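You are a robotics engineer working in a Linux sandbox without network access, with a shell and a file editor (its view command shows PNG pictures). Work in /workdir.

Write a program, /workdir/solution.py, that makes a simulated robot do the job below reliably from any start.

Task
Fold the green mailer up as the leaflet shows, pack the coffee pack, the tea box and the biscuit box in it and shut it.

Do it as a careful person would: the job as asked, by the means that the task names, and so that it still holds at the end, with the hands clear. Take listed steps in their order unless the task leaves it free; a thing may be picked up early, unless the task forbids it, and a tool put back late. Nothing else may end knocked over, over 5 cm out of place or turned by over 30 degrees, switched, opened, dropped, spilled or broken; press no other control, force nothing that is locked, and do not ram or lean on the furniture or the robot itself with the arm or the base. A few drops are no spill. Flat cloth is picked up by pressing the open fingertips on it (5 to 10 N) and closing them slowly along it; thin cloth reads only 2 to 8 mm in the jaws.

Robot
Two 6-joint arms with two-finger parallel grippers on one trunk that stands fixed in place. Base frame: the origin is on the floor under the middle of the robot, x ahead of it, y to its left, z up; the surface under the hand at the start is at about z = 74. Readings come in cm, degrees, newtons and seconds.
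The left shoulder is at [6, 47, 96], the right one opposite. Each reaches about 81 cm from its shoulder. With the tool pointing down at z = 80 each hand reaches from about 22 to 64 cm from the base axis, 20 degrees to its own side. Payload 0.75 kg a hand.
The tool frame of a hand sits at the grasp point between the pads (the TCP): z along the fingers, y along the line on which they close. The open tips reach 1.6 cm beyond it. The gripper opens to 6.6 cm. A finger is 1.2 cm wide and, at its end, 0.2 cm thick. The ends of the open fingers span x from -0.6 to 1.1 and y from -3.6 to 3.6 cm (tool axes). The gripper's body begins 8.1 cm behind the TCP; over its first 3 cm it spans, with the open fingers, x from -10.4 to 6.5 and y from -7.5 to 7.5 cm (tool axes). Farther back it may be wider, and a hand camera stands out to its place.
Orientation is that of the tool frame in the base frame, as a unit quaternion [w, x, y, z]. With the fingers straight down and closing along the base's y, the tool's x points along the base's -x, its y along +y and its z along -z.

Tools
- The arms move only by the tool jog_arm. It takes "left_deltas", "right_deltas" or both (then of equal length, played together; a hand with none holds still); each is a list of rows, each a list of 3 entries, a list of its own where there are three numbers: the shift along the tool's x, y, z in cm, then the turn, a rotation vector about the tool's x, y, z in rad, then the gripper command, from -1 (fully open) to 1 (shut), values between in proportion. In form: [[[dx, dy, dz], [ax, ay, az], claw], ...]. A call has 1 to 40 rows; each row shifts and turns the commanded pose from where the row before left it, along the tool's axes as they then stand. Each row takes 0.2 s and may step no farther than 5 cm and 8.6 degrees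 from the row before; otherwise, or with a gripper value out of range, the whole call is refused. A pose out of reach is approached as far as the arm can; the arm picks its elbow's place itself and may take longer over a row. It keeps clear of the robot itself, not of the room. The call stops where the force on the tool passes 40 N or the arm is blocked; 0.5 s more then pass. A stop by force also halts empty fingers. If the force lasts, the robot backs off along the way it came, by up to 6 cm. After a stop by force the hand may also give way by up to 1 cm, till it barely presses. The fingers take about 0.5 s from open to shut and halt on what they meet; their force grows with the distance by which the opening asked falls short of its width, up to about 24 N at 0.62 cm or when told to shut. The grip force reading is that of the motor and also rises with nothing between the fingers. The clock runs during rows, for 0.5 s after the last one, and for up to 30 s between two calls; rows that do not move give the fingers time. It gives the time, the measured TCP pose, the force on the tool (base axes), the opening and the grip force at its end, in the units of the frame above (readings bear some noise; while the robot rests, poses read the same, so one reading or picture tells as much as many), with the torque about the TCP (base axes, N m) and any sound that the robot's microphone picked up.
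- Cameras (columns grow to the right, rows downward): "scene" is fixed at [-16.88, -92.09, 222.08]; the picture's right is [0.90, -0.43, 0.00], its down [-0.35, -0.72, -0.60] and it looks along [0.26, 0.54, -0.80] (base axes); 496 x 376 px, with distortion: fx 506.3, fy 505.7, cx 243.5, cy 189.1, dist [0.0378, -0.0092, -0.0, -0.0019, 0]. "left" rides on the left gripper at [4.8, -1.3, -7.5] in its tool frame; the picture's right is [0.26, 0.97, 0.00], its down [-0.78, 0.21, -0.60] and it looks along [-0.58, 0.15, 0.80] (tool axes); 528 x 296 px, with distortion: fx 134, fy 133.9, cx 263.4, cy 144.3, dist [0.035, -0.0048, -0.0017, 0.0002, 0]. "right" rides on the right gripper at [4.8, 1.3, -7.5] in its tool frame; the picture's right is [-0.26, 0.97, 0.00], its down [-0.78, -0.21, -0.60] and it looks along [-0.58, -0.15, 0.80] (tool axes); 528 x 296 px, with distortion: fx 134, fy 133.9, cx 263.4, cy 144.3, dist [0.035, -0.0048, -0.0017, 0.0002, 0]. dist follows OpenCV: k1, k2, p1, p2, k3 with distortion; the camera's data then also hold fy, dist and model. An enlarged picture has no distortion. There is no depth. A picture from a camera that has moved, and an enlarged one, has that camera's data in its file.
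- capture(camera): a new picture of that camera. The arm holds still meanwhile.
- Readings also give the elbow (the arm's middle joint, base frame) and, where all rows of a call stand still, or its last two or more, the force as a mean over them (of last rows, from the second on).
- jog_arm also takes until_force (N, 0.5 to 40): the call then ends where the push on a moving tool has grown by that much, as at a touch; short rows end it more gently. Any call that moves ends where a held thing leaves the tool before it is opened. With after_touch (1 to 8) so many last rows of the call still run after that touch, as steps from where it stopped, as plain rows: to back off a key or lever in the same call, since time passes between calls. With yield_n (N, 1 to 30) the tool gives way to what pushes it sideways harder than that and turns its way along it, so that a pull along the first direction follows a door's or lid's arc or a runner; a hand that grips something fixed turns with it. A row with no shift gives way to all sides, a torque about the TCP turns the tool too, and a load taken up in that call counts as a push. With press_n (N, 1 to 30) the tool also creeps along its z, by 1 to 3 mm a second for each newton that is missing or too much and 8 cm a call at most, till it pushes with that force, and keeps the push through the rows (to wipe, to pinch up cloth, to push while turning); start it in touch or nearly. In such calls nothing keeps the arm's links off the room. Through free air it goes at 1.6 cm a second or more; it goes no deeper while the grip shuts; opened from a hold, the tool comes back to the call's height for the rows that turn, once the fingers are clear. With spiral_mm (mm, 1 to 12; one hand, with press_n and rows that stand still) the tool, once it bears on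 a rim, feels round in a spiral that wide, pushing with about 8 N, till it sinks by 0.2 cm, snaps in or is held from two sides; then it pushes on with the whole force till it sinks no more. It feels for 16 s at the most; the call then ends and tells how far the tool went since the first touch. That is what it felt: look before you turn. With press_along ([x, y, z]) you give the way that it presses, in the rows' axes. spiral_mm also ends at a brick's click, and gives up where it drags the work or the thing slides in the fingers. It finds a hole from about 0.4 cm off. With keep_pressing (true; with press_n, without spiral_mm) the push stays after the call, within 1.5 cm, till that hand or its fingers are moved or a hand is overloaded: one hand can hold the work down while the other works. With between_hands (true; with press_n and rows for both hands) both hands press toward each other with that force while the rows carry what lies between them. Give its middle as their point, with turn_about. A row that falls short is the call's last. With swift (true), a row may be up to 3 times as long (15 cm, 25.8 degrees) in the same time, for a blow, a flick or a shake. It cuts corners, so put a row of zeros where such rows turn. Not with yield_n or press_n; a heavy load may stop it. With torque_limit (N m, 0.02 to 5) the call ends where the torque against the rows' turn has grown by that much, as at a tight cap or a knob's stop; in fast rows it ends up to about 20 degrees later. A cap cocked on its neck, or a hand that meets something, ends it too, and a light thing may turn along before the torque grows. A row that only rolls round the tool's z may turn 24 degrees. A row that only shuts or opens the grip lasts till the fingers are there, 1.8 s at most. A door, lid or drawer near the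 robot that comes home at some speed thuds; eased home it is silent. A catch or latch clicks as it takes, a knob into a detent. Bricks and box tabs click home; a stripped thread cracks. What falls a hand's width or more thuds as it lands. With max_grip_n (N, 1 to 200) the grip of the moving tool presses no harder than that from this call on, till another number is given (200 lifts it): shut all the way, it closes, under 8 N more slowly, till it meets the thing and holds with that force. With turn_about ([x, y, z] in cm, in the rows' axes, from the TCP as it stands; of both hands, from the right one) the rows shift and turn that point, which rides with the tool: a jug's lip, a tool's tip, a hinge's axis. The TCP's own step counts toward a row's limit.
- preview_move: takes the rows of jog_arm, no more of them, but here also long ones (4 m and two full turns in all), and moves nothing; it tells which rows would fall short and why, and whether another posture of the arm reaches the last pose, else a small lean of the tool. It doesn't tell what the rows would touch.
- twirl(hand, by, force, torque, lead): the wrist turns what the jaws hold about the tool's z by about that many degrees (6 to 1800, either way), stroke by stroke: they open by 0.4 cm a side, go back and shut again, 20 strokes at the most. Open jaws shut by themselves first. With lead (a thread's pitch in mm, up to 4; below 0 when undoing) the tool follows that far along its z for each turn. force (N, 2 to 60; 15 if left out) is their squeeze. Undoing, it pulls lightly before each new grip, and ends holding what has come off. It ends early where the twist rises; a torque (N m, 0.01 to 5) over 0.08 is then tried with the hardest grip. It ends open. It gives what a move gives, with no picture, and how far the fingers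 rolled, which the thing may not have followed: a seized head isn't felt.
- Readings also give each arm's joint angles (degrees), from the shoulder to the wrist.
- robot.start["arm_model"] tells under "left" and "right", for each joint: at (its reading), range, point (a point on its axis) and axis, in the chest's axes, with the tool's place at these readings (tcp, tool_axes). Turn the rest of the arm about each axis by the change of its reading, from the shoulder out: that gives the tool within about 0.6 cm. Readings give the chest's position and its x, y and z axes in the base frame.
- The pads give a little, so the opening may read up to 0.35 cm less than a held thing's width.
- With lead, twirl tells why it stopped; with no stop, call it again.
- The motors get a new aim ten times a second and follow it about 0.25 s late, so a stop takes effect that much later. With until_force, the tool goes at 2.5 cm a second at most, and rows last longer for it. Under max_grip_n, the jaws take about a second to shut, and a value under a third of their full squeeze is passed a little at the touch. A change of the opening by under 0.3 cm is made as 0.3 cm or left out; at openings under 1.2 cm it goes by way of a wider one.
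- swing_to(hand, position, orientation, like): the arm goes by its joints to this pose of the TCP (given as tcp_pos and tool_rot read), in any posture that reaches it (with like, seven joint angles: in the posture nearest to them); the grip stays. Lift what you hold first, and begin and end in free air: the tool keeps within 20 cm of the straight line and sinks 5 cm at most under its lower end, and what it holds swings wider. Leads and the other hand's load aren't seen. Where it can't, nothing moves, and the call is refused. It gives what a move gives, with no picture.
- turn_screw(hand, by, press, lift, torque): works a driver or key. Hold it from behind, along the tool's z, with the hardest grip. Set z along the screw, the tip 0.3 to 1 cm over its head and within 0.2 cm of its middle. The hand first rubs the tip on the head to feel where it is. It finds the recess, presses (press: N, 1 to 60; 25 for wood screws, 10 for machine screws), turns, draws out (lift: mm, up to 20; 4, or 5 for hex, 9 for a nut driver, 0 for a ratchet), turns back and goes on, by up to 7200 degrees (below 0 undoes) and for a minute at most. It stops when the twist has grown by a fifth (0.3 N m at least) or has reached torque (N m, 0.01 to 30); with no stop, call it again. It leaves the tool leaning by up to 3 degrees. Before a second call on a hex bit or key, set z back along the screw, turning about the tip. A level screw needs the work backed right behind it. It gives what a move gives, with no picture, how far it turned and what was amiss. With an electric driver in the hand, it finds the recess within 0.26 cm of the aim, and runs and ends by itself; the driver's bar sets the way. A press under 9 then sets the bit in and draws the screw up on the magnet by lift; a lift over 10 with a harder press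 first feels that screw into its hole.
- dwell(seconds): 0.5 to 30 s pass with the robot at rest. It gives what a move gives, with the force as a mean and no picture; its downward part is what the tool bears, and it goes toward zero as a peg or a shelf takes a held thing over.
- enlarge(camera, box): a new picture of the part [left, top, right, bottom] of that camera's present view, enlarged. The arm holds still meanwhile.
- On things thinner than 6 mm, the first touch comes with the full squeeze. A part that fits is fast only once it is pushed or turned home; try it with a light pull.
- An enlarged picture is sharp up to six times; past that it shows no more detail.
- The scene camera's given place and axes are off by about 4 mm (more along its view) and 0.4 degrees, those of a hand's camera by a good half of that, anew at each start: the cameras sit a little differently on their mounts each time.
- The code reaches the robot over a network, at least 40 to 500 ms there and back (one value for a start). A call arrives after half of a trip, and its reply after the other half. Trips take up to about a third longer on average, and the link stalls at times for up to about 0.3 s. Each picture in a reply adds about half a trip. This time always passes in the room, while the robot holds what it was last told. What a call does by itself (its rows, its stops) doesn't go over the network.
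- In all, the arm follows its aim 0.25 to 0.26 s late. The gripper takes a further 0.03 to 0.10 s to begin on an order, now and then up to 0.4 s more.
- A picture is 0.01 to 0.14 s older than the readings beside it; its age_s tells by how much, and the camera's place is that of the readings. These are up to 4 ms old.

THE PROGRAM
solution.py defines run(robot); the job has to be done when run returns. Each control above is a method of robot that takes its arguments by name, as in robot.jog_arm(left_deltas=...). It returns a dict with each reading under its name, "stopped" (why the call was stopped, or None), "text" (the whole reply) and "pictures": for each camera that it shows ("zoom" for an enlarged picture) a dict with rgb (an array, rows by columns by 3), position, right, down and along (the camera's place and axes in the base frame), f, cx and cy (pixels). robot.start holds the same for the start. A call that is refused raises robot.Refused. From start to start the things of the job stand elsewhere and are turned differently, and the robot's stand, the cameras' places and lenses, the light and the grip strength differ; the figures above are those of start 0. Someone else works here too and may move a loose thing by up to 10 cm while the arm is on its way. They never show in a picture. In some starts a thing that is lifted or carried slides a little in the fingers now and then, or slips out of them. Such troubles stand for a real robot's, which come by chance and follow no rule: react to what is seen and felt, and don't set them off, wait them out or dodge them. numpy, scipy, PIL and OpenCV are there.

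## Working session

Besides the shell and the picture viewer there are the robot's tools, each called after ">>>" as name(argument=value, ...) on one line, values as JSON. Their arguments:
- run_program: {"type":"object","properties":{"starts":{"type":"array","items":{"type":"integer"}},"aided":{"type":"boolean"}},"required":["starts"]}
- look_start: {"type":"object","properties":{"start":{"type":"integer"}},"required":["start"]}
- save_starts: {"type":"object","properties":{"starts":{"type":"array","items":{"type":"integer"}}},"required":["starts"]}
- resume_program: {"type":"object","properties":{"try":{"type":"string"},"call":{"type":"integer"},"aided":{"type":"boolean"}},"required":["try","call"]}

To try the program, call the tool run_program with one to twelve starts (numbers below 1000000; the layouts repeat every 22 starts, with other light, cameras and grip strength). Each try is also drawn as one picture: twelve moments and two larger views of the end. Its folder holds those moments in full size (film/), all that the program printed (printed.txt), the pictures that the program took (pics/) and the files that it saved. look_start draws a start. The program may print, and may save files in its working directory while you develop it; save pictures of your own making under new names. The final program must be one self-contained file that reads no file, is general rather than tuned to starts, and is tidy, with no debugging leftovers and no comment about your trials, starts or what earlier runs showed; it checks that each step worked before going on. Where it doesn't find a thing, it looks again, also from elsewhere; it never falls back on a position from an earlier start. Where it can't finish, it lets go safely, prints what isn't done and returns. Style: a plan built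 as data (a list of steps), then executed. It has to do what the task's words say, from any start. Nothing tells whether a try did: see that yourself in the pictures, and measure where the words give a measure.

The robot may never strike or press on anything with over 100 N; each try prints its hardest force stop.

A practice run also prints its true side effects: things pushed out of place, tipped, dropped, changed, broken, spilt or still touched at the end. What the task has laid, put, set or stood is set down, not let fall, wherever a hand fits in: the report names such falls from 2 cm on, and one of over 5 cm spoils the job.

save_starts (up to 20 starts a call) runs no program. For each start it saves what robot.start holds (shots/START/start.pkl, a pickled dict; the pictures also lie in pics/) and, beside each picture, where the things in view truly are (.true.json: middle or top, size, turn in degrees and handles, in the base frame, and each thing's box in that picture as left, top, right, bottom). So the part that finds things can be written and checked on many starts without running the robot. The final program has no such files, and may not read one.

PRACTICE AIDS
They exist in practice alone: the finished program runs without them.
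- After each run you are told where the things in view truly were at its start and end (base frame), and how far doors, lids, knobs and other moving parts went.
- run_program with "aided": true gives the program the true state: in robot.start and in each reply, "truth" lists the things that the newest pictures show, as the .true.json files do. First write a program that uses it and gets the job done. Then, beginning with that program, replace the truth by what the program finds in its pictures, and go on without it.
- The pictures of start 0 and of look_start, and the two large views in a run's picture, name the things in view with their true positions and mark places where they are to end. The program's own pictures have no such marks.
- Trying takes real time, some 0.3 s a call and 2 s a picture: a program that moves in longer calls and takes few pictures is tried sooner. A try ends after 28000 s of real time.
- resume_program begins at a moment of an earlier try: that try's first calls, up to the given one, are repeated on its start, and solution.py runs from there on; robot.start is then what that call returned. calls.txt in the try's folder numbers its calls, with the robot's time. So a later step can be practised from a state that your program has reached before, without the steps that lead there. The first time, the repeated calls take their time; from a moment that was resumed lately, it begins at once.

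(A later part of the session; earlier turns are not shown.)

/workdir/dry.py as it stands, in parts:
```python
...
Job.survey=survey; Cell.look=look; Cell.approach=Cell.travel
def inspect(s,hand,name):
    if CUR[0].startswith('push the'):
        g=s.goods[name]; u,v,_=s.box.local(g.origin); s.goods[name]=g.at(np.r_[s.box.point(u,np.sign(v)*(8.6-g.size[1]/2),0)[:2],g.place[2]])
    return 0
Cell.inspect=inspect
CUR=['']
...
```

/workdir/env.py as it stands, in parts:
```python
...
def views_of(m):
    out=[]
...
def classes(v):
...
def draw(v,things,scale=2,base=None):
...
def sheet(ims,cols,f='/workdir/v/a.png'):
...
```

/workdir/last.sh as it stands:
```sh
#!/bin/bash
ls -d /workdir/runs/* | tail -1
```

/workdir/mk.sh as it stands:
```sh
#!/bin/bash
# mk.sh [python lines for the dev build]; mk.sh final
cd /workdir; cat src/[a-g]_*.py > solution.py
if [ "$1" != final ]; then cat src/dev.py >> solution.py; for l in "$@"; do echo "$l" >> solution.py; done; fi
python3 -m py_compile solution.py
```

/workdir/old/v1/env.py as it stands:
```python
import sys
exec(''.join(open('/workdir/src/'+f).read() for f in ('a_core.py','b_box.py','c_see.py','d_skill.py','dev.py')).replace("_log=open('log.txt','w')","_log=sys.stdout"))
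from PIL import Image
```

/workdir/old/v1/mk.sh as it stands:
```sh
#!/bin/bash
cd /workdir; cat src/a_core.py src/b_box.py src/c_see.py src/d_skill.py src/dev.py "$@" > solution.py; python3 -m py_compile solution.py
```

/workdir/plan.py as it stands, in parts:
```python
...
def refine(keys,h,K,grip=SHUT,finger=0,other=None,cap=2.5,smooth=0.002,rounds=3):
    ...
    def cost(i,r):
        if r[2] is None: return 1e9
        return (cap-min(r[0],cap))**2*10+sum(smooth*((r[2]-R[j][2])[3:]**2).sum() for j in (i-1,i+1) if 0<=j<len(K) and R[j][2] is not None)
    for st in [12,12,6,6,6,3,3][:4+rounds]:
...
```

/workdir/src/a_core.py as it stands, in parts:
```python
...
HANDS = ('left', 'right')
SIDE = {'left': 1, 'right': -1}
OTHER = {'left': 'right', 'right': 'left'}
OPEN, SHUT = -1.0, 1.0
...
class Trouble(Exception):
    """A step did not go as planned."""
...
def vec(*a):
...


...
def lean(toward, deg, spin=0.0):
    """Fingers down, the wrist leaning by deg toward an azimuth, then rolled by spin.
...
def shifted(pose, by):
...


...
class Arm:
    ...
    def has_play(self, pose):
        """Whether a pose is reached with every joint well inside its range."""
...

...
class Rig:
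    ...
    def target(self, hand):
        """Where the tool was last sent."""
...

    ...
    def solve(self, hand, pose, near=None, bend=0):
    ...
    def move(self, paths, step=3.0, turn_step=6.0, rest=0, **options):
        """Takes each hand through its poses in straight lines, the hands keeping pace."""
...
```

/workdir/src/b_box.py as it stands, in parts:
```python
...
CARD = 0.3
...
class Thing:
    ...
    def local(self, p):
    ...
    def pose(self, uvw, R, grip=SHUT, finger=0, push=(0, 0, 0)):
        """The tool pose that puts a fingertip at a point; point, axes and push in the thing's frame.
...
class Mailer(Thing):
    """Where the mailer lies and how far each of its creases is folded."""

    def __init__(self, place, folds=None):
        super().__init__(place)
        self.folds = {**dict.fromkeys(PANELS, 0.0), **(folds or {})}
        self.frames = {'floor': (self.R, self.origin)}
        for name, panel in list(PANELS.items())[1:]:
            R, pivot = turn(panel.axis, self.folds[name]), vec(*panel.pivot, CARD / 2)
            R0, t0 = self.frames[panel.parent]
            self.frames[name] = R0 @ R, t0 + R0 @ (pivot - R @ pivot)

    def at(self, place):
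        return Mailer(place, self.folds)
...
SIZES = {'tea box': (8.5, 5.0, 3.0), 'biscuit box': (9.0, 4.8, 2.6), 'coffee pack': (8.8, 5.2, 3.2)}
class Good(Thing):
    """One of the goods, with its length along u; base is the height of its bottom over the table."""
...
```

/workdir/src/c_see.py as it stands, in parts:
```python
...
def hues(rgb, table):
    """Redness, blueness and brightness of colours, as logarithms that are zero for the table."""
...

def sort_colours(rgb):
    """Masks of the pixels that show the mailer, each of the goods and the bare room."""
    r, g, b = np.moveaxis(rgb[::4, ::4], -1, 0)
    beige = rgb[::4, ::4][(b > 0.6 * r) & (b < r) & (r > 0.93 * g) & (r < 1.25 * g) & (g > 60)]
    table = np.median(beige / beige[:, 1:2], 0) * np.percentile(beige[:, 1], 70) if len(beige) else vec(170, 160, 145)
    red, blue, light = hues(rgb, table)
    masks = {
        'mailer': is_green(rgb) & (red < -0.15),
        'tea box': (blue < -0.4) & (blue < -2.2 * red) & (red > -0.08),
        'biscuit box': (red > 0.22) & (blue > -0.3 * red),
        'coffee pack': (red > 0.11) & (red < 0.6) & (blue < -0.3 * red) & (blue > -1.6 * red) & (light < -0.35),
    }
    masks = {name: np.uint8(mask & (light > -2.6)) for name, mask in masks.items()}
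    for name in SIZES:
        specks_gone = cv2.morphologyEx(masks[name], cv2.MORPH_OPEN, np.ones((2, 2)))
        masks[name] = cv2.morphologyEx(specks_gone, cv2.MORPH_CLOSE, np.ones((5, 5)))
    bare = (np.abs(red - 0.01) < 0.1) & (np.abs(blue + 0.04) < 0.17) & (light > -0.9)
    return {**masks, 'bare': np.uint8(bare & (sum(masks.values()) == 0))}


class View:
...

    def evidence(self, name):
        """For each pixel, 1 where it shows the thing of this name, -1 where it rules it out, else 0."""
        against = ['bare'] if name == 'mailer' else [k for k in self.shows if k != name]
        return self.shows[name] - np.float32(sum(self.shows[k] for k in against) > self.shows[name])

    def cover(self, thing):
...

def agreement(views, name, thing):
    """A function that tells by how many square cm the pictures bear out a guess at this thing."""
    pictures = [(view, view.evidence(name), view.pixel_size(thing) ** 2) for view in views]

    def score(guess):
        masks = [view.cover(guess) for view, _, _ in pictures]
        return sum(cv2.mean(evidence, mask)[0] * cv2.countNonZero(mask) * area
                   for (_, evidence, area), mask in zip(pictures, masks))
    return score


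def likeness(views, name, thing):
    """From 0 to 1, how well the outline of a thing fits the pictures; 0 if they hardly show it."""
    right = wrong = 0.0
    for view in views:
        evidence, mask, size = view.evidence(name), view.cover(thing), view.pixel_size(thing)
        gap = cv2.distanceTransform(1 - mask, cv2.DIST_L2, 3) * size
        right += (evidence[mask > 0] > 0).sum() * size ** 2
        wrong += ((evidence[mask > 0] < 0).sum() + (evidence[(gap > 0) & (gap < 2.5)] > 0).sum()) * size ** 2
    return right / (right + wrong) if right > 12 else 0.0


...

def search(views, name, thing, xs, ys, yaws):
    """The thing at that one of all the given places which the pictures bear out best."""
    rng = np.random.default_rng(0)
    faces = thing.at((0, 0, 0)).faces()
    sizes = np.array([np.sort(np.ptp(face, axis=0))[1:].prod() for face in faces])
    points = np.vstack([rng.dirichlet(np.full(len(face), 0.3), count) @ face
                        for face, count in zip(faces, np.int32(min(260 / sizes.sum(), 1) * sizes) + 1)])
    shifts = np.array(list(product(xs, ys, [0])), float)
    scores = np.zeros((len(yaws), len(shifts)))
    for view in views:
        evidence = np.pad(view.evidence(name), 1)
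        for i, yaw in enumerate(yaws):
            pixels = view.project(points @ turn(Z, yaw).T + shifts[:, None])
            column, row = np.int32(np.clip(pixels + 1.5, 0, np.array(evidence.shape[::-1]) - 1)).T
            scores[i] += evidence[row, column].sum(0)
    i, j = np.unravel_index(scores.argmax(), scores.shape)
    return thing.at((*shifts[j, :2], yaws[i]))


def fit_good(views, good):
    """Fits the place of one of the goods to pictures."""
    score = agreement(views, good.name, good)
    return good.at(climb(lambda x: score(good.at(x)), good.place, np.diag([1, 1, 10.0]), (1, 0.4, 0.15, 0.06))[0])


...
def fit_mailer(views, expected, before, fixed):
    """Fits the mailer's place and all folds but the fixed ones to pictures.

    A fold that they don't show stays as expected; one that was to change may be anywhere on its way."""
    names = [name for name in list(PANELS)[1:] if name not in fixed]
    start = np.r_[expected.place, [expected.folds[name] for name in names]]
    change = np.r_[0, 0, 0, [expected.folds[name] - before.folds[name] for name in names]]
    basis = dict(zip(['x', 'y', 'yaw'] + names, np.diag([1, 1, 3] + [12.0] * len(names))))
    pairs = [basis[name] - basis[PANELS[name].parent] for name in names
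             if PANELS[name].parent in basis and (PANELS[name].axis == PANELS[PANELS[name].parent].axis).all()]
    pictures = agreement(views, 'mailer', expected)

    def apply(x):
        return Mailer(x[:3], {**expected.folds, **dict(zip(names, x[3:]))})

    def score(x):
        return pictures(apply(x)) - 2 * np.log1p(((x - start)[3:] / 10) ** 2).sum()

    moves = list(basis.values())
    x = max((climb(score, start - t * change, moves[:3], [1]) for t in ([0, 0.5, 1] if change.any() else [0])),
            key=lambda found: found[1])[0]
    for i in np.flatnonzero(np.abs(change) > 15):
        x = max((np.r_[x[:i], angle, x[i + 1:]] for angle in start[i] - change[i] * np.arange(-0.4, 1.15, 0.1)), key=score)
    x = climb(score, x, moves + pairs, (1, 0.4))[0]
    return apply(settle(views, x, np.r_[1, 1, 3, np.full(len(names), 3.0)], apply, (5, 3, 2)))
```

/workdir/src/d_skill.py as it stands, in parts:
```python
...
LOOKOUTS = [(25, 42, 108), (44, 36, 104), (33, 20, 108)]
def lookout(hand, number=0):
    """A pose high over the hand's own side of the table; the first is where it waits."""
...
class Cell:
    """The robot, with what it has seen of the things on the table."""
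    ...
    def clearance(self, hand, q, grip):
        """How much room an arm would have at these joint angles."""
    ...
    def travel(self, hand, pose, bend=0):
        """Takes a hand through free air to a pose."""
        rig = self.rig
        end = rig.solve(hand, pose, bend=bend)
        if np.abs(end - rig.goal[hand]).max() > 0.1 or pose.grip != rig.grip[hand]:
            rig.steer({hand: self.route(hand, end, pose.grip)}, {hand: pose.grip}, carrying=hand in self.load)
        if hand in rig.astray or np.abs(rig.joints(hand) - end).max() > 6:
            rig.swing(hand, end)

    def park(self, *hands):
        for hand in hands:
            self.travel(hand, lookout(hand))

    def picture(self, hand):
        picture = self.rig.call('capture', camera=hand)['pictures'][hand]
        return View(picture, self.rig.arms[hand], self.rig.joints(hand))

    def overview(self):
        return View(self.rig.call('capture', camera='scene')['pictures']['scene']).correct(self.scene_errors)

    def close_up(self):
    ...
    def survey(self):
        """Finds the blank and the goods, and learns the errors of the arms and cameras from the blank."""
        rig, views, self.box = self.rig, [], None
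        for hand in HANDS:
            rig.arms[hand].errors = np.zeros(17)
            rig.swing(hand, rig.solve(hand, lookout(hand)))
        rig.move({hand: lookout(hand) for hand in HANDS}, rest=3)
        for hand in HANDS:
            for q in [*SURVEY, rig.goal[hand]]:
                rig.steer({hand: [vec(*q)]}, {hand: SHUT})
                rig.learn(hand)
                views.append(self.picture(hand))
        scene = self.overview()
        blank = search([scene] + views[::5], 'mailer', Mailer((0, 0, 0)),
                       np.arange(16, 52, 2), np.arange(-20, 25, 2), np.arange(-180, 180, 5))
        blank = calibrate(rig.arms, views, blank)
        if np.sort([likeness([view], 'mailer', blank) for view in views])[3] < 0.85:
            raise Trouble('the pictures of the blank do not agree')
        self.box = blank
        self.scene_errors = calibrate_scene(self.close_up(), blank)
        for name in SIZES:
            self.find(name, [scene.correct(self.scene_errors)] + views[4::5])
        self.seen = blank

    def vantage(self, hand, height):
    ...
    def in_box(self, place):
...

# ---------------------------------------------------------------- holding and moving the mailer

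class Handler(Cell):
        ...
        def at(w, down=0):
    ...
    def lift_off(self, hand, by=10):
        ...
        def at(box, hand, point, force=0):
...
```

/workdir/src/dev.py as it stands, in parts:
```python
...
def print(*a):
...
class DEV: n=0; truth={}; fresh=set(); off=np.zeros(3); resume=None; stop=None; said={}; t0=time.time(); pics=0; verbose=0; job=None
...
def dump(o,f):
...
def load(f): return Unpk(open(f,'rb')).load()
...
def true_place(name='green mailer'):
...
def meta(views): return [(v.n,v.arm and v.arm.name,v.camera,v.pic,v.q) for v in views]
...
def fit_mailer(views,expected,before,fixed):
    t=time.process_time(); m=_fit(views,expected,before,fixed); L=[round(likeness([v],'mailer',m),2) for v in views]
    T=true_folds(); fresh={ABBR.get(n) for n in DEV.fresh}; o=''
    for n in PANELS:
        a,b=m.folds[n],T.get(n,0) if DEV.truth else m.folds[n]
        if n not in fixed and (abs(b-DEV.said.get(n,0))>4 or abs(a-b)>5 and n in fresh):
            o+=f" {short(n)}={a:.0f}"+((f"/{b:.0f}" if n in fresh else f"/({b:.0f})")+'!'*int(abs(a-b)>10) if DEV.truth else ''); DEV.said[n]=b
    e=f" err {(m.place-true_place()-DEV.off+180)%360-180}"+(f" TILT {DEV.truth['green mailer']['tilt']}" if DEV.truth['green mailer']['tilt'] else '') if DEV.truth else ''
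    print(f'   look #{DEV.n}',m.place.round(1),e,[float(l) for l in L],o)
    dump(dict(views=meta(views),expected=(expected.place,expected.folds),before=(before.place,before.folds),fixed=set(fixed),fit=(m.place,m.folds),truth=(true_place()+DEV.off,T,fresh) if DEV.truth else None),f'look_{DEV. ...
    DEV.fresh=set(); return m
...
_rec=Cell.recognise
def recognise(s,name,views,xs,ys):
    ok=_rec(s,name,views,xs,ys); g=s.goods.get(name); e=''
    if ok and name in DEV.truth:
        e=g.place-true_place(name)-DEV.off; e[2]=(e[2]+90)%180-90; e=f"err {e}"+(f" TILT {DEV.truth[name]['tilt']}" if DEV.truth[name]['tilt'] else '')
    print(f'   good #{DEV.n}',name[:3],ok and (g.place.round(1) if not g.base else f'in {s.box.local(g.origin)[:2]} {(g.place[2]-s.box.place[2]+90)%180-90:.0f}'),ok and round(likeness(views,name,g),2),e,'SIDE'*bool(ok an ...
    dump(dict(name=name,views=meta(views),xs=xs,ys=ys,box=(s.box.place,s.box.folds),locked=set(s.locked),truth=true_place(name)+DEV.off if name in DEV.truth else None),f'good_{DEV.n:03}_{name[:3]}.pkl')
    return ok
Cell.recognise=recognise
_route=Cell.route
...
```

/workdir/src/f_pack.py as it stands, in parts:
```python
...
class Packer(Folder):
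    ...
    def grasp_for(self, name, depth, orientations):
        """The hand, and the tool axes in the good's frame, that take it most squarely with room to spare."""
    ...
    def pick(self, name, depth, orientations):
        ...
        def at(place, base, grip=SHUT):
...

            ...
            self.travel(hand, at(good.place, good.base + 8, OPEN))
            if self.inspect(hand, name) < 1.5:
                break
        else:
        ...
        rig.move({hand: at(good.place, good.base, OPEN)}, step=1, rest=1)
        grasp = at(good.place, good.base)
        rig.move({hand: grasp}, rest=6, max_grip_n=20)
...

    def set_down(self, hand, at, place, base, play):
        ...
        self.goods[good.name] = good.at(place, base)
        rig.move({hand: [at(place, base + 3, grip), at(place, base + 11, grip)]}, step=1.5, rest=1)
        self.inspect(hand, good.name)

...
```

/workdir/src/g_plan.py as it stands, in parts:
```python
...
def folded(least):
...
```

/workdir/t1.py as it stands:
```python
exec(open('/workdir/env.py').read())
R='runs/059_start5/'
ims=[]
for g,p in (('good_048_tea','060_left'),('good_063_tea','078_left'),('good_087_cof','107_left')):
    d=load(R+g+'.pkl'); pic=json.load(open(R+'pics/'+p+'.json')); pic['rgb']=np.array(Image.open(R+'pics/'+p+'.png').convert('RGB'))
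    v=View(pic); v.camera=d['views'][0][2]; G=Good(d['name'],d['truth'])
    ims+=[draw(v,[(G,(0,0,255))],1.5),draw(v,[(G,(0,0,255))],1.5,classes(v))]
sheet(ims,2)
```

View /workdir/v/a.png

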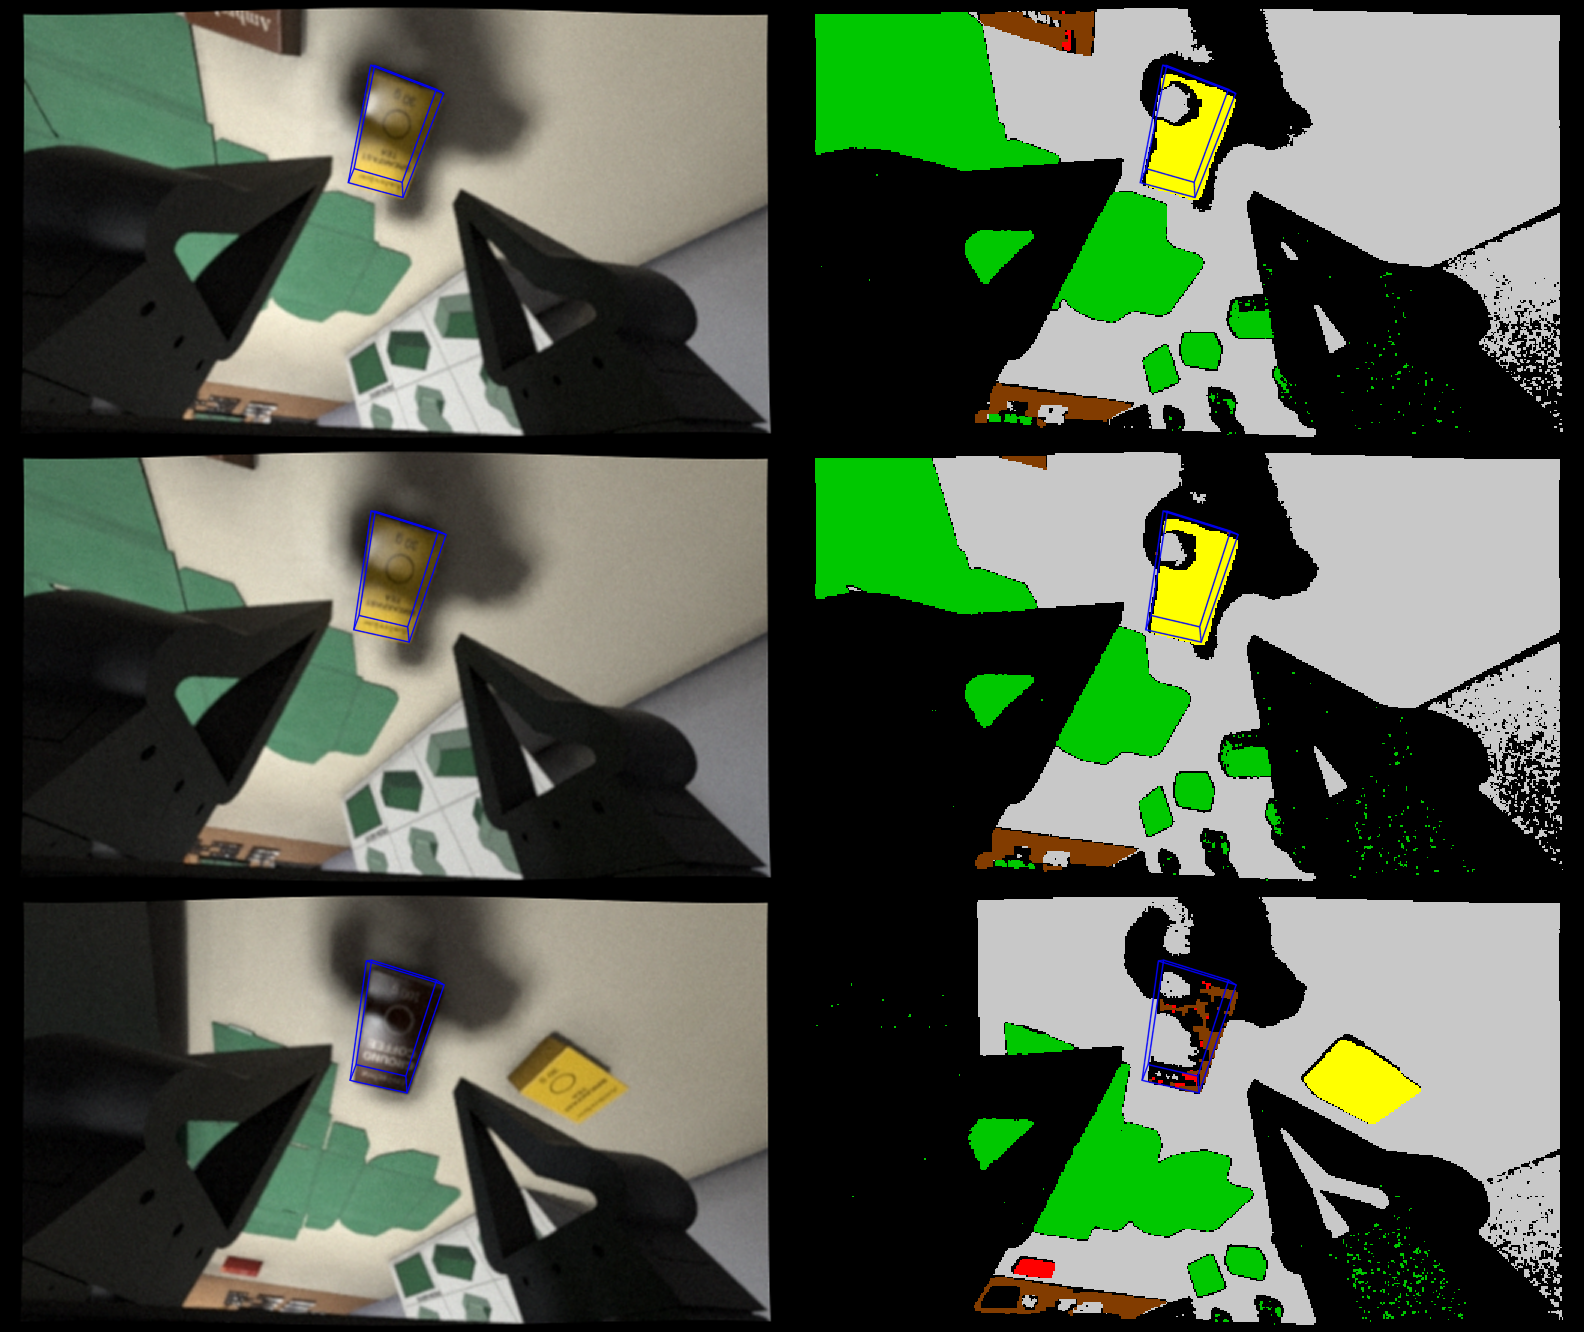

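```bash
cd /workdir && python3 - <<'E'
import re
def sub(f,a,b,n=1):
    s=open(f).read(); assert a in s,(f,a); open(f,'w').write(s.replace(a,b) if n==0 else s.replace(a,b,n))
c='src/c_see.py'; d='src/d_skill.py'; f='src/f_pack.py'; b='src/b_box.py'; v='src/dev.py'
sub(b,'''    """Where the mailer lies and how far each of its creases is folded."""

''','''    """Where the mailer lies and how far each of its creases is folded."""

    name, base = 'mailer', 0.0

''')
sub(c,'''    for name in SIZES:
        specks_gone = cv2.morphologyEx(masks[name], cv2.MORPH_OPEN, np.ones((2, 2)))
        masks[name] = cv2.morphologyEx(specks_gone, cv2.MORPH_CLOSE, np.ones((5, 5)))
''','''    unsorted = sum(masks.values()) == 0
    for name in SIZES:
        masks[name] = blobs(masks[name]) & (masks[name] | unsorted)
''')
sub(c,'''def sort_colours(rgb):''','''def blobs(mask):
    """The mask without its specks, each of its patches filled up to its hull."""
    mask = cv2.morphologyEx(cv2.morphologyEx(mask, cv2.MORPH_OPEN, np.ones((3, 3))), cv2.MORPH_CLOSE, np.ones((5, 5)))
    for outline in cv2.findContours(mask, cv2.RETR_EXTERNAL, cv2.CHAIN_APPROX_SIMPLE)[0]:
        cv2.fillConvexPoly(mask, cv2.convexHull(outline), 1)
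    return mask


def sort_colours(rgb):''')
sub(c,'''    def evidence(self, name):
        """For each pixel, 1 where it shows the thing of this name, -1 where it rules it out, else 0."""
        against = ['bare'] if name == 'mailer' else [k for k in self.shows if k != name]
        return self.shows[name] - np.float32(sum(self.shows[k] for k in against) > self.shows[name])
''','''    def evidence(self, thing):
        """For each pixel, 1 where it shows a thing, -1 where it rules it out, else 0.

        In the box there is no bare table: what looks like it there is glare."""
        against = {'bare'} if thing.name == 'mailer' else set(self.shows) - {thing.name, 'bare' if thing.base else ''}
        return self.shows[thing.name] - np.float32(sum(self.shows[k] for k in against) > self.shows[thing.name])
''')
sub(c,'def agreement(views, name, thing)','def agreement(views, thing)')
sub(c,'def likeness(views, name, thing)','def likeness(views, thing)')
sub(c,'def search(views, name, thing,','def search(views, thing,')
sub(c,'view.evidence(name)','view.evidence(thing)',0)
sub(c,'agreement(views, good.name, good)','agreement(views, good)')
sub(c,"agreement(views, 'mailer', expected)",'agreement(views, expected)')
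for x in (d,v):
    s=open(x).read(); s=s.replace(", 'mailer', ",", ").replace(",'mailer',",","); open(x,'w').write(s)
s=open(d).read()
i=s.index('    def recognise('); j=s.index('# ---------------------------------------------------------------- holding and moving')
s=s[:i]+'''    def recognise(self, name, views, near=None):
        """Searches pictures for one of the goods, lying flat or on its side; None if it is not in them."""
        length, width, height = SIZES[name]
        area = (np.arange(18, 66, 2), np.arange(-58, 59, 2)) if near is None else near[:2, None] + np.arange(-12, 13)
        place = search(views, Good(name, (0, 0, 0)), *area, np.arange(0, 180, 20)).place
        flat, on_side = (fit_good(views, Good(name, place, CARD * self.in_box(place), size))
                         for size in ((length, width, height), (length, height, width)))
        good = on_side if likeness(views, on_side) > likeness(views, flat) + 0.04 else flat
        return good if likeness(views, good) > 0.62 else None

    def find(self, name, views=()):
        """Searches the whole table for one of the goods, from one lookout after another."""
        good = views and self.recognise(name, views)
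        for number in range(len(LOOKOUTS)):
            if not good:
                for hand in HANDS:
                    self.travel(hand, lookout(hand, number))
                good = self.recognise(name, [*map(self.picture, HANDS), self.overview()])
        if not good:
            raise Trouble(f'the {name} is nowhere to be seen')
        self.goods[name] = good

    def inspect(self, hand, name, over):
        """Looks at one of the goods from a pose over it, or on the table from beside that, where it does not glare.

        Tells whether it was seen there; if not, it is searched for."""
        rig, good, views = self.rig, self.goods[name], []
        stands = [shifted(over, over.R @ by) for by in ([0 * X] if good.base else [9 * Y, -9 * Y, 9 * X])]
        for stand in stands:
            if len(views) < 2 and rig.arms[hand].has_play(stand):
                if good.base or self.clearance(hand, rig.solve(hand, stand), stand.grip) > 2:
                    self.travel(hand, stand)
                    views.append(self.picture(hand))
        seen = views and self.recognise(name, views, good.place)
        if seen:
            self.goods[name] = seen
        else:
            self.find(name)
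        return bool(seen)


'''+s[j:]
open(d,'w').write(s)
s=open(f).read()
i=s.index("        rig = self.rig\n        for _ in range(4):"); j=s.index("        grasp = at(good.place, good.base)")
s=s[:i]+'''        rig = self.rig
        for _ in range(4):
            (hand, axes), good = self.grasp_for(name, depth, orientations), self.goods[name]
            self.park(OTHER[hand])
            if self.inspect(hand, name, at(good.place, good.base + 9, OPEN)):
                (hand, axes), good = self.grasp_for(name, depth, orientations), self.goods[name]
                self.travel(hand, at(good.place, good.base + (8 if good.base else 5), OPEN))
                self.goods[name] = self.recognise(name, [self.picture(hand)], good.place) or good
                if np.linalg.norm(self.goods[name].origin - good.origin) < 2:
                    break
        else:
            raise Trouble(f'the {name} keeps moving')
        self.goods[name] = good
        rig.move({hand: at(good.place, good.base, OPEN)}, step=1, rest=1)
        if rig.pose(hand).p[2] - rig.target(hand).p[2] > 0.5 * depth:
            self.lift_off(hand)
            raise Trouble(f'a finger has come down on the {name}')
'''+s[j:]
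s=s.replace('''        rig.move({hand: [at(place, base + 3, grip), at(place, base + 11, grip)]}, step=1.5, rest=1)
        self.inspect(hand, good.name)''','''        rig.move({hand: [at(place, base + 3, grip), at(place, base + 11, grip)]}, step=1.5, rest=1)
        self.inspect(hand, good.name, at(place, base + 11, OPEN))''')
s=s.replace("        self.inspect(hand, name)\n","        self.inspect(hand, name, at(end - 1, 13)._replace(grip=OPEN))\n")
open(f,'w').write(s)
s=open(v).read()
i=s.index("def recognise("); j=s.index("Cell.recognise=recognise")
s=s[:i]+'''def recognise(s,name,views,near=None):
    g=_rec(s,name,views,near); e=''
    if g and name in DEV.truth:
        e=g.place-true_place(name)-DEV.off; e[2]=(e[2]+90)%180-90; e=f"err {e}"+(f" TILT {DEV.truth[name]['tilt']}" if DEV.truth[name]['tilt'] else '')
    print(f'   good #{DEV.n}',name[:3],len(views),g and (g.place.round(1) if not g.base else f'in {s.box.local(g.origin)[:2]} {(g.place[2]-s.box.place[2]+90)%180-90:.0f}'),g and round(likeness(views,g),2),e,'SIDE'*int(bool(g and g.size[1]<4)))
    dump(dict(name=name,views=meta(views),near=near,box=(s.box.place,s.box.folds),locked=set(s.locked),truth=true_place(name)+DEV.off if name in DEV.truth else None),f'good_{DEV.n:03}_{name[:3]}.pkl')
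    return g
'''+s[j:]
open(v,'w').write(s)
s=open('dry.py').read()
s=s.replace("def inspect(s,hand,name):","Cell.picture=lambda s,h:None; Cell.recognise=lambda *a:None\ndef inspect(s,hand,name,over):\n    s.travel(hand,over)").replace("    return 0\nCell.inspect","    return 1\nCell.inspect")
open('dry.py','w').write(s)
E
grep -n "likeness\|search(" src/d_skill.py src/dev.py | cut -c1-170; python3 t1.py; ./mk.sh "DEV.stop='lift the right wing'"; python3 dry.py 5 | tail -3
```

```text
src/d_skill.py:106:        blank = search([scene] + views[::5], Mailer((0, 0, 0)),
src/d_skill.py:109:        if np.sort([likeness([view], blank) for view in views])[3] < 0.85:
src/d_skill.py:132:            if likeness(views, box) < 0.88:
src/d_skill.py:134:                moved = fit_mailer(views, search(views, self.box, *near), other, self.locked)
src/d_skill.py:135:                box = max(box, moved, key=lambda guess: likeness(views, guess))
src/d_skill.py:136:            if likeness(views, box) > (0.85 if len(views) < 4 else 0.7):
src/d_skill.py:145:            if 0 < likeness([self.picture(hand)], self.box) < 0.7:
src/d_skill.py:155:        place = search(views, Good(name, (0, 0, 0)), *area, np.arange(0, 180, 20)).place
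src/d_skill.py:158:        good = on_side if likeness(views, on_side) > likeness(views, flat) + 0.04 else flat
src/d_skill.py:159:        return good if likeness(views, good) > 0.62 else None
src/dev.py:46:    t=time.process_time(); m=_fit(views,expected,before,fixed); L=[round(likeness([v],m),2) for v in views]
src/dev.py:60:    print('   cal',blank.place,m.place,'off',DEV.off,np.sort([likeness([v],m) for v in views])[[0,1,3,10]],[arms[h].errors[:6] for h in HANDS]); return m
src/dev.py:61:_like=likeness
src/dev.py:67:    print(f'   good #{DEV.n}',name[:3],len(views),g and (g.place.round(1) if not g.base else f'in {s.box.local(g.origin)[:2]} {(g.place[2]-s.box.place[2]+90
tuck the flap in                 9 clamp 0.0 jump 8.6 q5 37.4 lim 10.4 room 3.4 other 4.1
press the lid shut               7 clamp 0.0 jump 5.7 q5 47.7 lim 26.0 room 4.9 other 28.5
[] 337
```

```bash
cd /workdir && ./mk.sh
```

```text
(no output)
```

>>> run_program(starts=[5], aided=true)

```text
start 5: the program ran to its end; ended at 395 s after 213 calls; force stops 4, the hardest at 40 N; side effects: none; picture: runs/060_start5/film.png
truly, at the start (base frame, cm): green mailer middle [28.8, 5.4, 74.1], turned -80.0 degrees; coffee pack middle [33.4, 35.1, 75.6], turned -163.0 degrees; green mailer inside top [29.2, 5.5, 74.3], turned -80.0 degrees; tea box middle [45.6, 30.5, 75.5], turned -164.0 degrees; biscuit box middle [27.5, -37.1, 75.3], turned -123.0 degrees; green mailer right outer wall middle [31.1, -7.9, 74.1], turned to 0.0 degrees (shut 90.0, open 0.0); green mailer right back ear middle [40.0, -5.6, 74.1], turned to 0.0 degrees (shut 90.0, open 0.0); green mailer right wall top middle [31.7, -11.3, 74.1], turned to 0.0 degrees (shut 90.0, open 0.0); green mailer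 right inner wall middle [32.3, -14.7, 74.1], turned to 0.0 degrees (shut 90.0, open 0.0); green mailer right front ear middle [22.0, -8.7, 74.1], turned to -0.0 degrees (shut 90.0, open 0.0); green mailer back wall middle [38.0, 7.0, 74.1], turned to -0.0 degrees (shut 90.0, open 0.0); green mailer right lid wing middle [49.1, -2.8, 74.1], turned to 0.0 degrees (shut 90.0, open 0.0); green mailer front wall middle [19.7, 3.9, 74.1], turned to 0.0 degrees (shut 90.0, open 0.0); green mailer left back ear middle [35.7, 19.5, 74.1], turned to 0.0 degrees (shut 90.0, open 0.0); green mailer lid middle [47.0, 8.5, 74.1], turned to -0.0 degrees (shut 90.0, open 0.0); green mailer left inner wall middle [25.4, 25.5, 74.1], turned to 0.0 degrees (shut 90.0, open 0.0)
truly, at the end (base frame, cm): green mailer middle [28.4, 5.5, 74.2], turned -82.0 degrees; coffee pack middle [31.6, 39.6, 75.6], turned -89.0 degrees; green mailer inside top [28.8, 5.5, 74.3], turned -82.0 degrees; tea box middle [45.6, 39.7, 75.5], turned -89.0 degrees; biscuit box middle [30.5, -38.7, 75.3], turned -89.0 degrees; green mailer left inner wall middle [25.5, 25.7, 74.2], turned to 0.0 degrees (shut 90.0, open 0.0); green mailer left wall top middle [26.0, 22.3, 74.2], turned to 0.0 degrees (shut 90.0, open 0.0); green mailer left outer wall middle [26.5, 18.8, 74.2], turned to 0.1 degrees (shut 90.0, open 0.0); green mailer left back ear middle [35.7, 19.4, 74.2], turned to 0.0 degrees (shut 90.0, open 0.0); green mailer left front ear middle [17.6, 16.8, 74.2], turned to 0.0 degrees (shut 90.0, open 0.0); green mailer right inner wall middle [31.3, -14.7, 74.2], turned to 0.0 degrees (shut 90.0, open 0.0)
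truly, parts that move: green mailer right outer wall turns from 90 (shut) to 0 (open) degrees: 0 at the start, 0 to 0.1 on the way, 0.1 at the end; green mailer right back ear turns from 90 (shut) to 0 (open) degrees: 0 at the start, 0 to 0 on the way, 0 at the end; green mailer right wall top turns from 90 (shut) to 0 (open) degrees: 0 at the start, 0 to 0 on the way, 0 at the end; green mailer right inner wall turns from 90 (shut) to 0 (open) degrees: 0 at the start, 0 to 0 on the way, 0 at the end; green mailer right front ear turns from 90 (shut) to 0 (open) degrees: -0 at the start, -0 to -0 on the way, 0 at the end; green mailer back wall turns from 90 (shut) to 0 (open) degrees: -0 at the start, -0 to -0 on the way, -0 at the end; green mailer right lid wing turns from 90 (shut) to 0 (open) degrees: 0 at the start, 0 to 0 on the way, 0 at the end; green mailer front wall turns from 90 (shut) to 0 (open) degrees: 0 at the start, 0 to 0 on the way, 0 at the end
```

```bash
cd /workdir && cut -c1-220 $(./last.sh)/log.txt
```

```text
[0] find the blank and the goods  t=0
   cal [ 40.   4. 140.] [ 42.15   2.36 139.33] off [ 13.35  -3.04 129.33] [0.51 0.74 0.8  0.87] [array([-0.34, -0.11, -0.38,  0.58, -1.29, -0.63]), array([ 0.59,  0.03, -0.29, -3.21, -0.67,  0.05])]
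find the blank and the goods: the pictures of the blank do not agree
[44] find the blank and the goods  t=72
   cal [30.  8.  5.] [29.17  5.08  9.27] off [ 0.37 -0.32 -0.73] [0.98 0.98 0.98 0.99] [array([ 0.1 ,  0.37, -0.3 ,  1.03, -1.62, -1.96]), array([ 0.56,  0.69, -0.39, -3.3 ,  0.58,  1.51])]
   good #89 tea 5 [ 46.3  30.2 102. ] 0.95 err [ 0.31  0.06 -3.27] 
   good #89 bis 5 [ 27.6 -37.4 146. ] 0.82 err [-0.27 -0.03 -0.27] 
   good #89 cof 5 [ 34.   34.8 107.5] 0.85 err [0.23 0.07 1.23] 
[89] set the tea box aside  t=172
   good #94 tea 2 [ 46.2  30.2 106. ] 0.96 err [ 0.19 -0.03  0.73] 
   good #96 tea 1 [ 46.2  30.1 106. ] 0.99 err [ 0.25 -0.09  0.73] 
   good #107 tea 2 [ 46.4  39.4 180. ] 0.96 err [ 0.43  0.02 -0.27] 
[107] set the biscuit box aside  t=222
   good #112 bis 2 [ 27.5 -37.4 147.2] 0.98 err [-0.36  0.03  0.93] 
   good #114 bis 1 [ 27.5 -37.3 146.5] 0.98 err [-0.35  0.08  0.23] 
   good #125 bis 2 [ 30.5 -39.    0. ] 0.98 err [-0.36  0.02 -0.27] 
[125] set the coffee pack aside  t=249
   good #130 cof 2 [ 34.2  34.7 106. ] 0.86 err [ 0.47 -0.08 -0.27] 
   good #132 cof 1 None None  
   good #143 cof 2 [ 34.6  39.5 180. ] 0.73 err [ 2.63  0.21 -0.27] 
[143] lay the blank straight  t=279
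   STOP 148 stopped in row 9 (left hand): the force on the tool passed its limit at 40 N (th
lay the blank straight: an arm was stopped: stopped in row 9 (left hand): the force on the tool passed its limit at 40 N (the readings are from after the stop); the commanded pose is now the measured one
   look #159 [29.1  5.2  9.1]  err [ 0.   -0.01  0.79] [0.99, 1.0, 0.97]  RWT=5/-0
[159] lay the blank straight  t=304
   STOP 165 stopped in row 9 (left hand): the force on the tool passed its limit at 40 N (th
lay the blank straight: an arm was stopped: stopped in row 9 (left hand): the force on the tool passed its limit at 40 N (the readings are from after the stop); the commanded pose is now the measured one
   look #176 [29.1  5.3  8.7]  err [ 0.02 -0.07  0.43] [0.99, 1.0, 0.98] 
[176] lay the blank straight  t=331
   STOP 182 stopped in row 9 (left hand): the force on the tool passed its limit at 40 N (th
lay the blank straight: an arm was stopped: stopped in row 9 (left hand): the force on the tool passed its limit at 40 N (the readings are from after the stop); the commanded pose is now the measured one
   look #193 [28.7  5.2  8.3]  err [-0.05 -0.02  0.03] [0.99, 1.0, 0.98]  LFE=9/0 LOW=10/0 LWT=-18/0! RFE=-6/0
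[193] lay the blank straight  t=359
   STOP 199 stopped in row 9 (left hand): the force on the tool passed its limit at 40 N (th
lay the blank straight: an arm was stopped: stopped in row 9 (left hand): the force on the tool passed its limit at 40 N (the readings are from after the stop); the commanded pose is now the measured one
   look #210 [28.8  5.2  7.5]  err [-0.02  0.    0.27] [0.99, 1.0, 0.98]  LFE=9/0 LWT=-12/0! RFE=-6/0
UNDONE lay the blank straight
calls 213 pics 79 real 287 cpu 73
```

```bash
cd /workdir && sed -n 143,150p runs/060_start5/calls.txt; cat > t1.py <<'E'
exec(open('/workdir/env.py').read())
R='runs/060_start5/'
ims=[]
for g in ('good_130_cof','good_143_cof'):
    d=load(R+g+'.pkl')
    for v in views_of(d['views']):
        G=Good(d['name'],d['truth'])
        ims+=[draw(v,[(G,(0,0,255))],1.5)[:300],draw(v,[(G,(0,0,255))],1.5,classes(v))[:300]]
sheet(ims,2)
E
python3 t1.py
```

```text
143 279.1 s capture
144 282.6 s jog_arm
145 282.7 s capture
146 286.7 s jog_arm
147 286.8 s capture
148 289.3 s jog_arm
149 290.8 s jog_arm
150 293.0 s jog_arm
```

View /workdir/v/a.png

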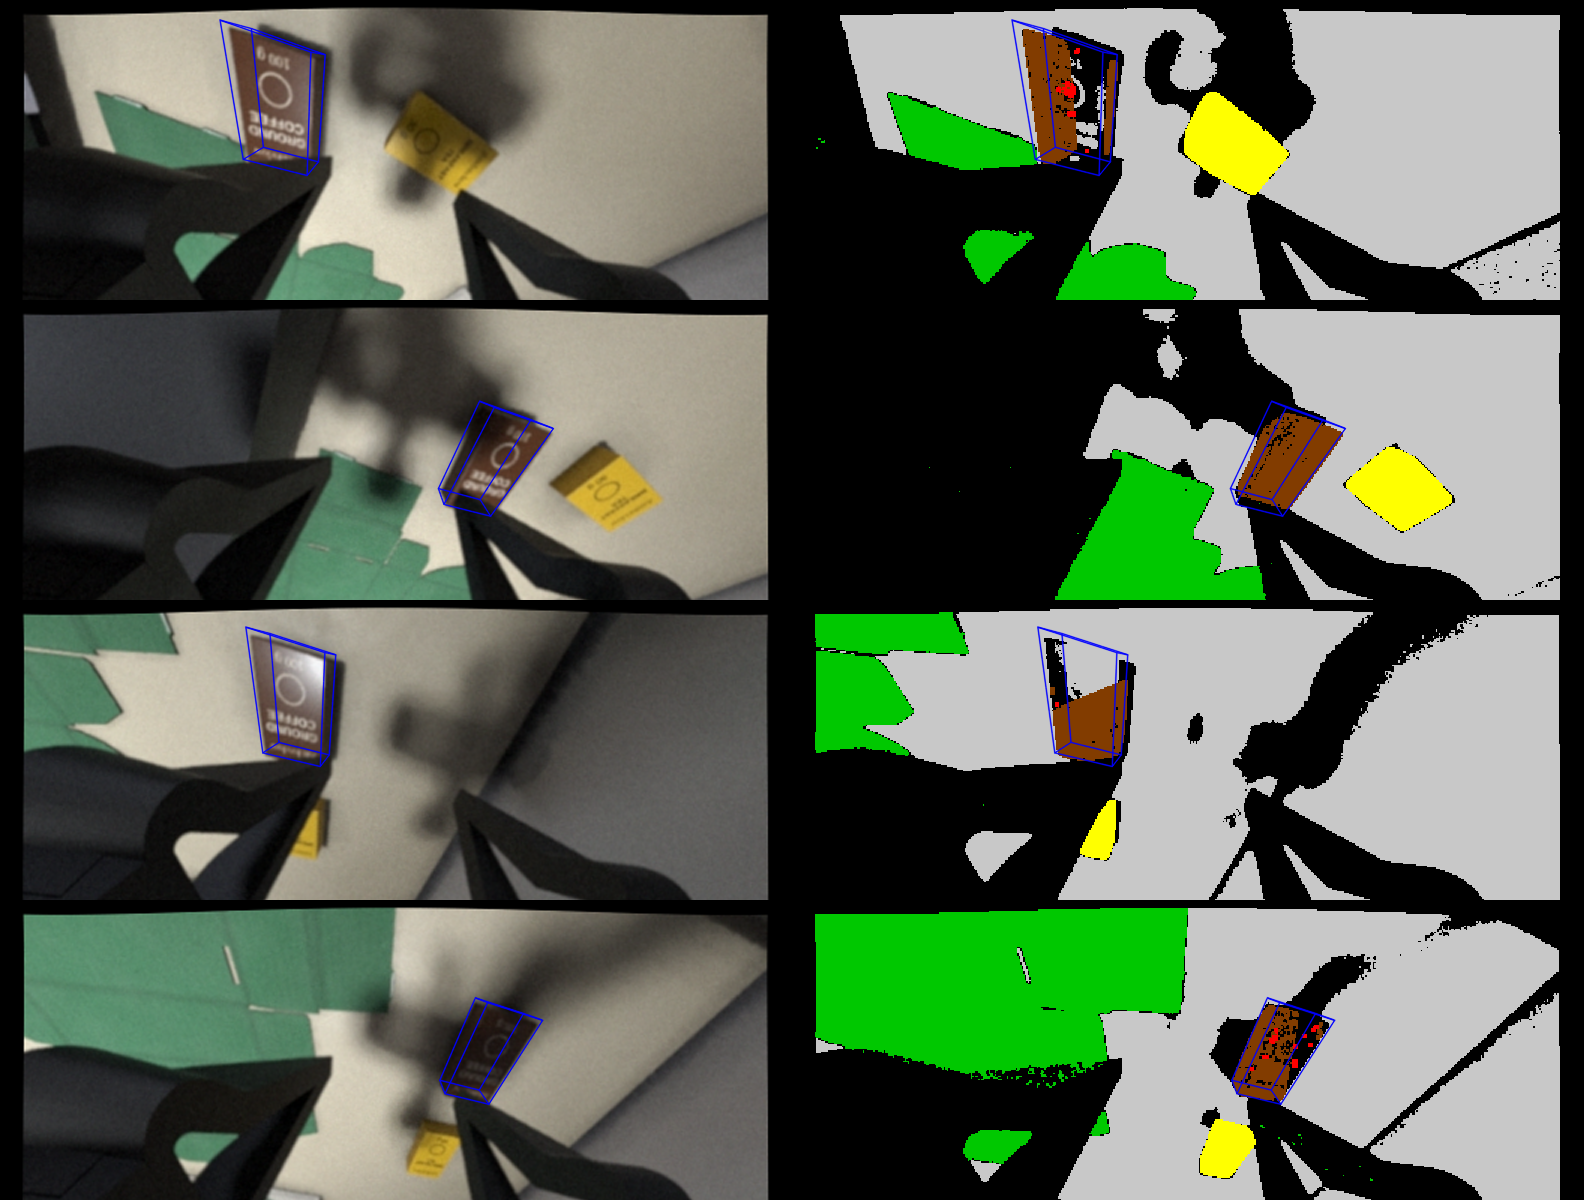

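```bash
cd /workdir && cat > t2.py <<'E'
exec(open('/workdir/env.py').read())
R='runs/060_start5/'
ims=[]
for g in ('good_130_cof','good_143_cof','good_132_cof','good_112_bis'):
    d=load(R+g+'.pkl')
    for v in views_of(d['views'])[:1+(g=='good_143_cof')]:
        rgb=cv2.GaussianBlur(v.rgb,(0,0),1.0)
        r, g_, b = np.moveaxis(rgb[::4, ::4], -1, 0)
        beige = rgb[::4, ::4][(b > 0.6 * r) & (b < r) & (r > 0.93 * g_) & (r < 1.25 * g_) & (g_ > 60)]
        table = np.median(beige / beige[:, 1:2], 0) * np.percentile(beige[:, 1], 70)
        red,blue,light=hues(rgb,table); print(table)
        cm=lambda a,s:cv2.applyColorMap(np.uint8(np.clip(128+a/s*128,0,255)),cv2.COLORMAP_JET)[...,::-1]
        L=np.log(cv2.GaussianBlur(v.rgb,(0,0),.8).mean(2)+12); dog=np.abs(L-cv2.GaussianBlur(L,(0,0),2))
        ims+=[cv2.resize(a[:200,130:400],None,fx=1.4,fy=1.4) for a in (np.uint8(v.rgb),cm(red,.3),cm(blue,.3),np.dstack([np.uint8(np.clip(dog*3000,0,255))]*3))]
sheet(ims,4)
E
python3 t2.py; python3 - <<'E'
import json,glob
import sys
sys.argv=['x']
exec(open('/workdir/env.py').read())
job,name,d=load('/workdir/runs/060_start5/state_143.pkl')
for h in HANDS:
    for p in [(13.4, 13.9, 8), (13.4, 13.9, 0.8), (13.3, 13.5, 0.05), (12.95, 11.8, 0.05)]:
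        pose=job.box.pose(vec(*p)*(1,SIDE[h],1), job.box.R.T @ lean(125 * SIDE[h], 27)); print(h,pose.p,job.rig.solve(h,pose))
print(job.box.place)
E
```

```text
[188.27 180.91 162.11]
[148.48 144.12 134.61]
[154.42 148.92 134.1 ]
[177.69 170.95 153.4 ]
[207.72 202.65 181.3 ]
left [39.84 21.4  83.52] [ 32.23  14.8  122.76  29.25  21.55 -47.3 ]
left [39.84 21.4  76.32] [ 32.19  26.51 123.59  63.15  12.65 -82.33]
left [39.81 20.99 75.57] [ 32.8   28.02 123.04  67.69  11.99 -86.4 ]
left [39.74 19.26 75.57] [ 35.25  28.93 120.94  60.9   11.39 -77.34]
right [44.32 -6.93 83.52] [ 43.85  32.49  90.73  13.54  29.87 -19.63]
right [44.32 -6.93 76.32] [ 43.91  40.94  91.56  17.53  20.79 -24.  ]
right [44.16 -6.55 75.57] [ 44.39  42.12  91.01  17.37  20.09 -23.49]
right [43.54 -4.93 75.57] [ 46.31  43.14  88.81  14.45  20.93 -18.95]
[29.17  5.08  9.27]
```

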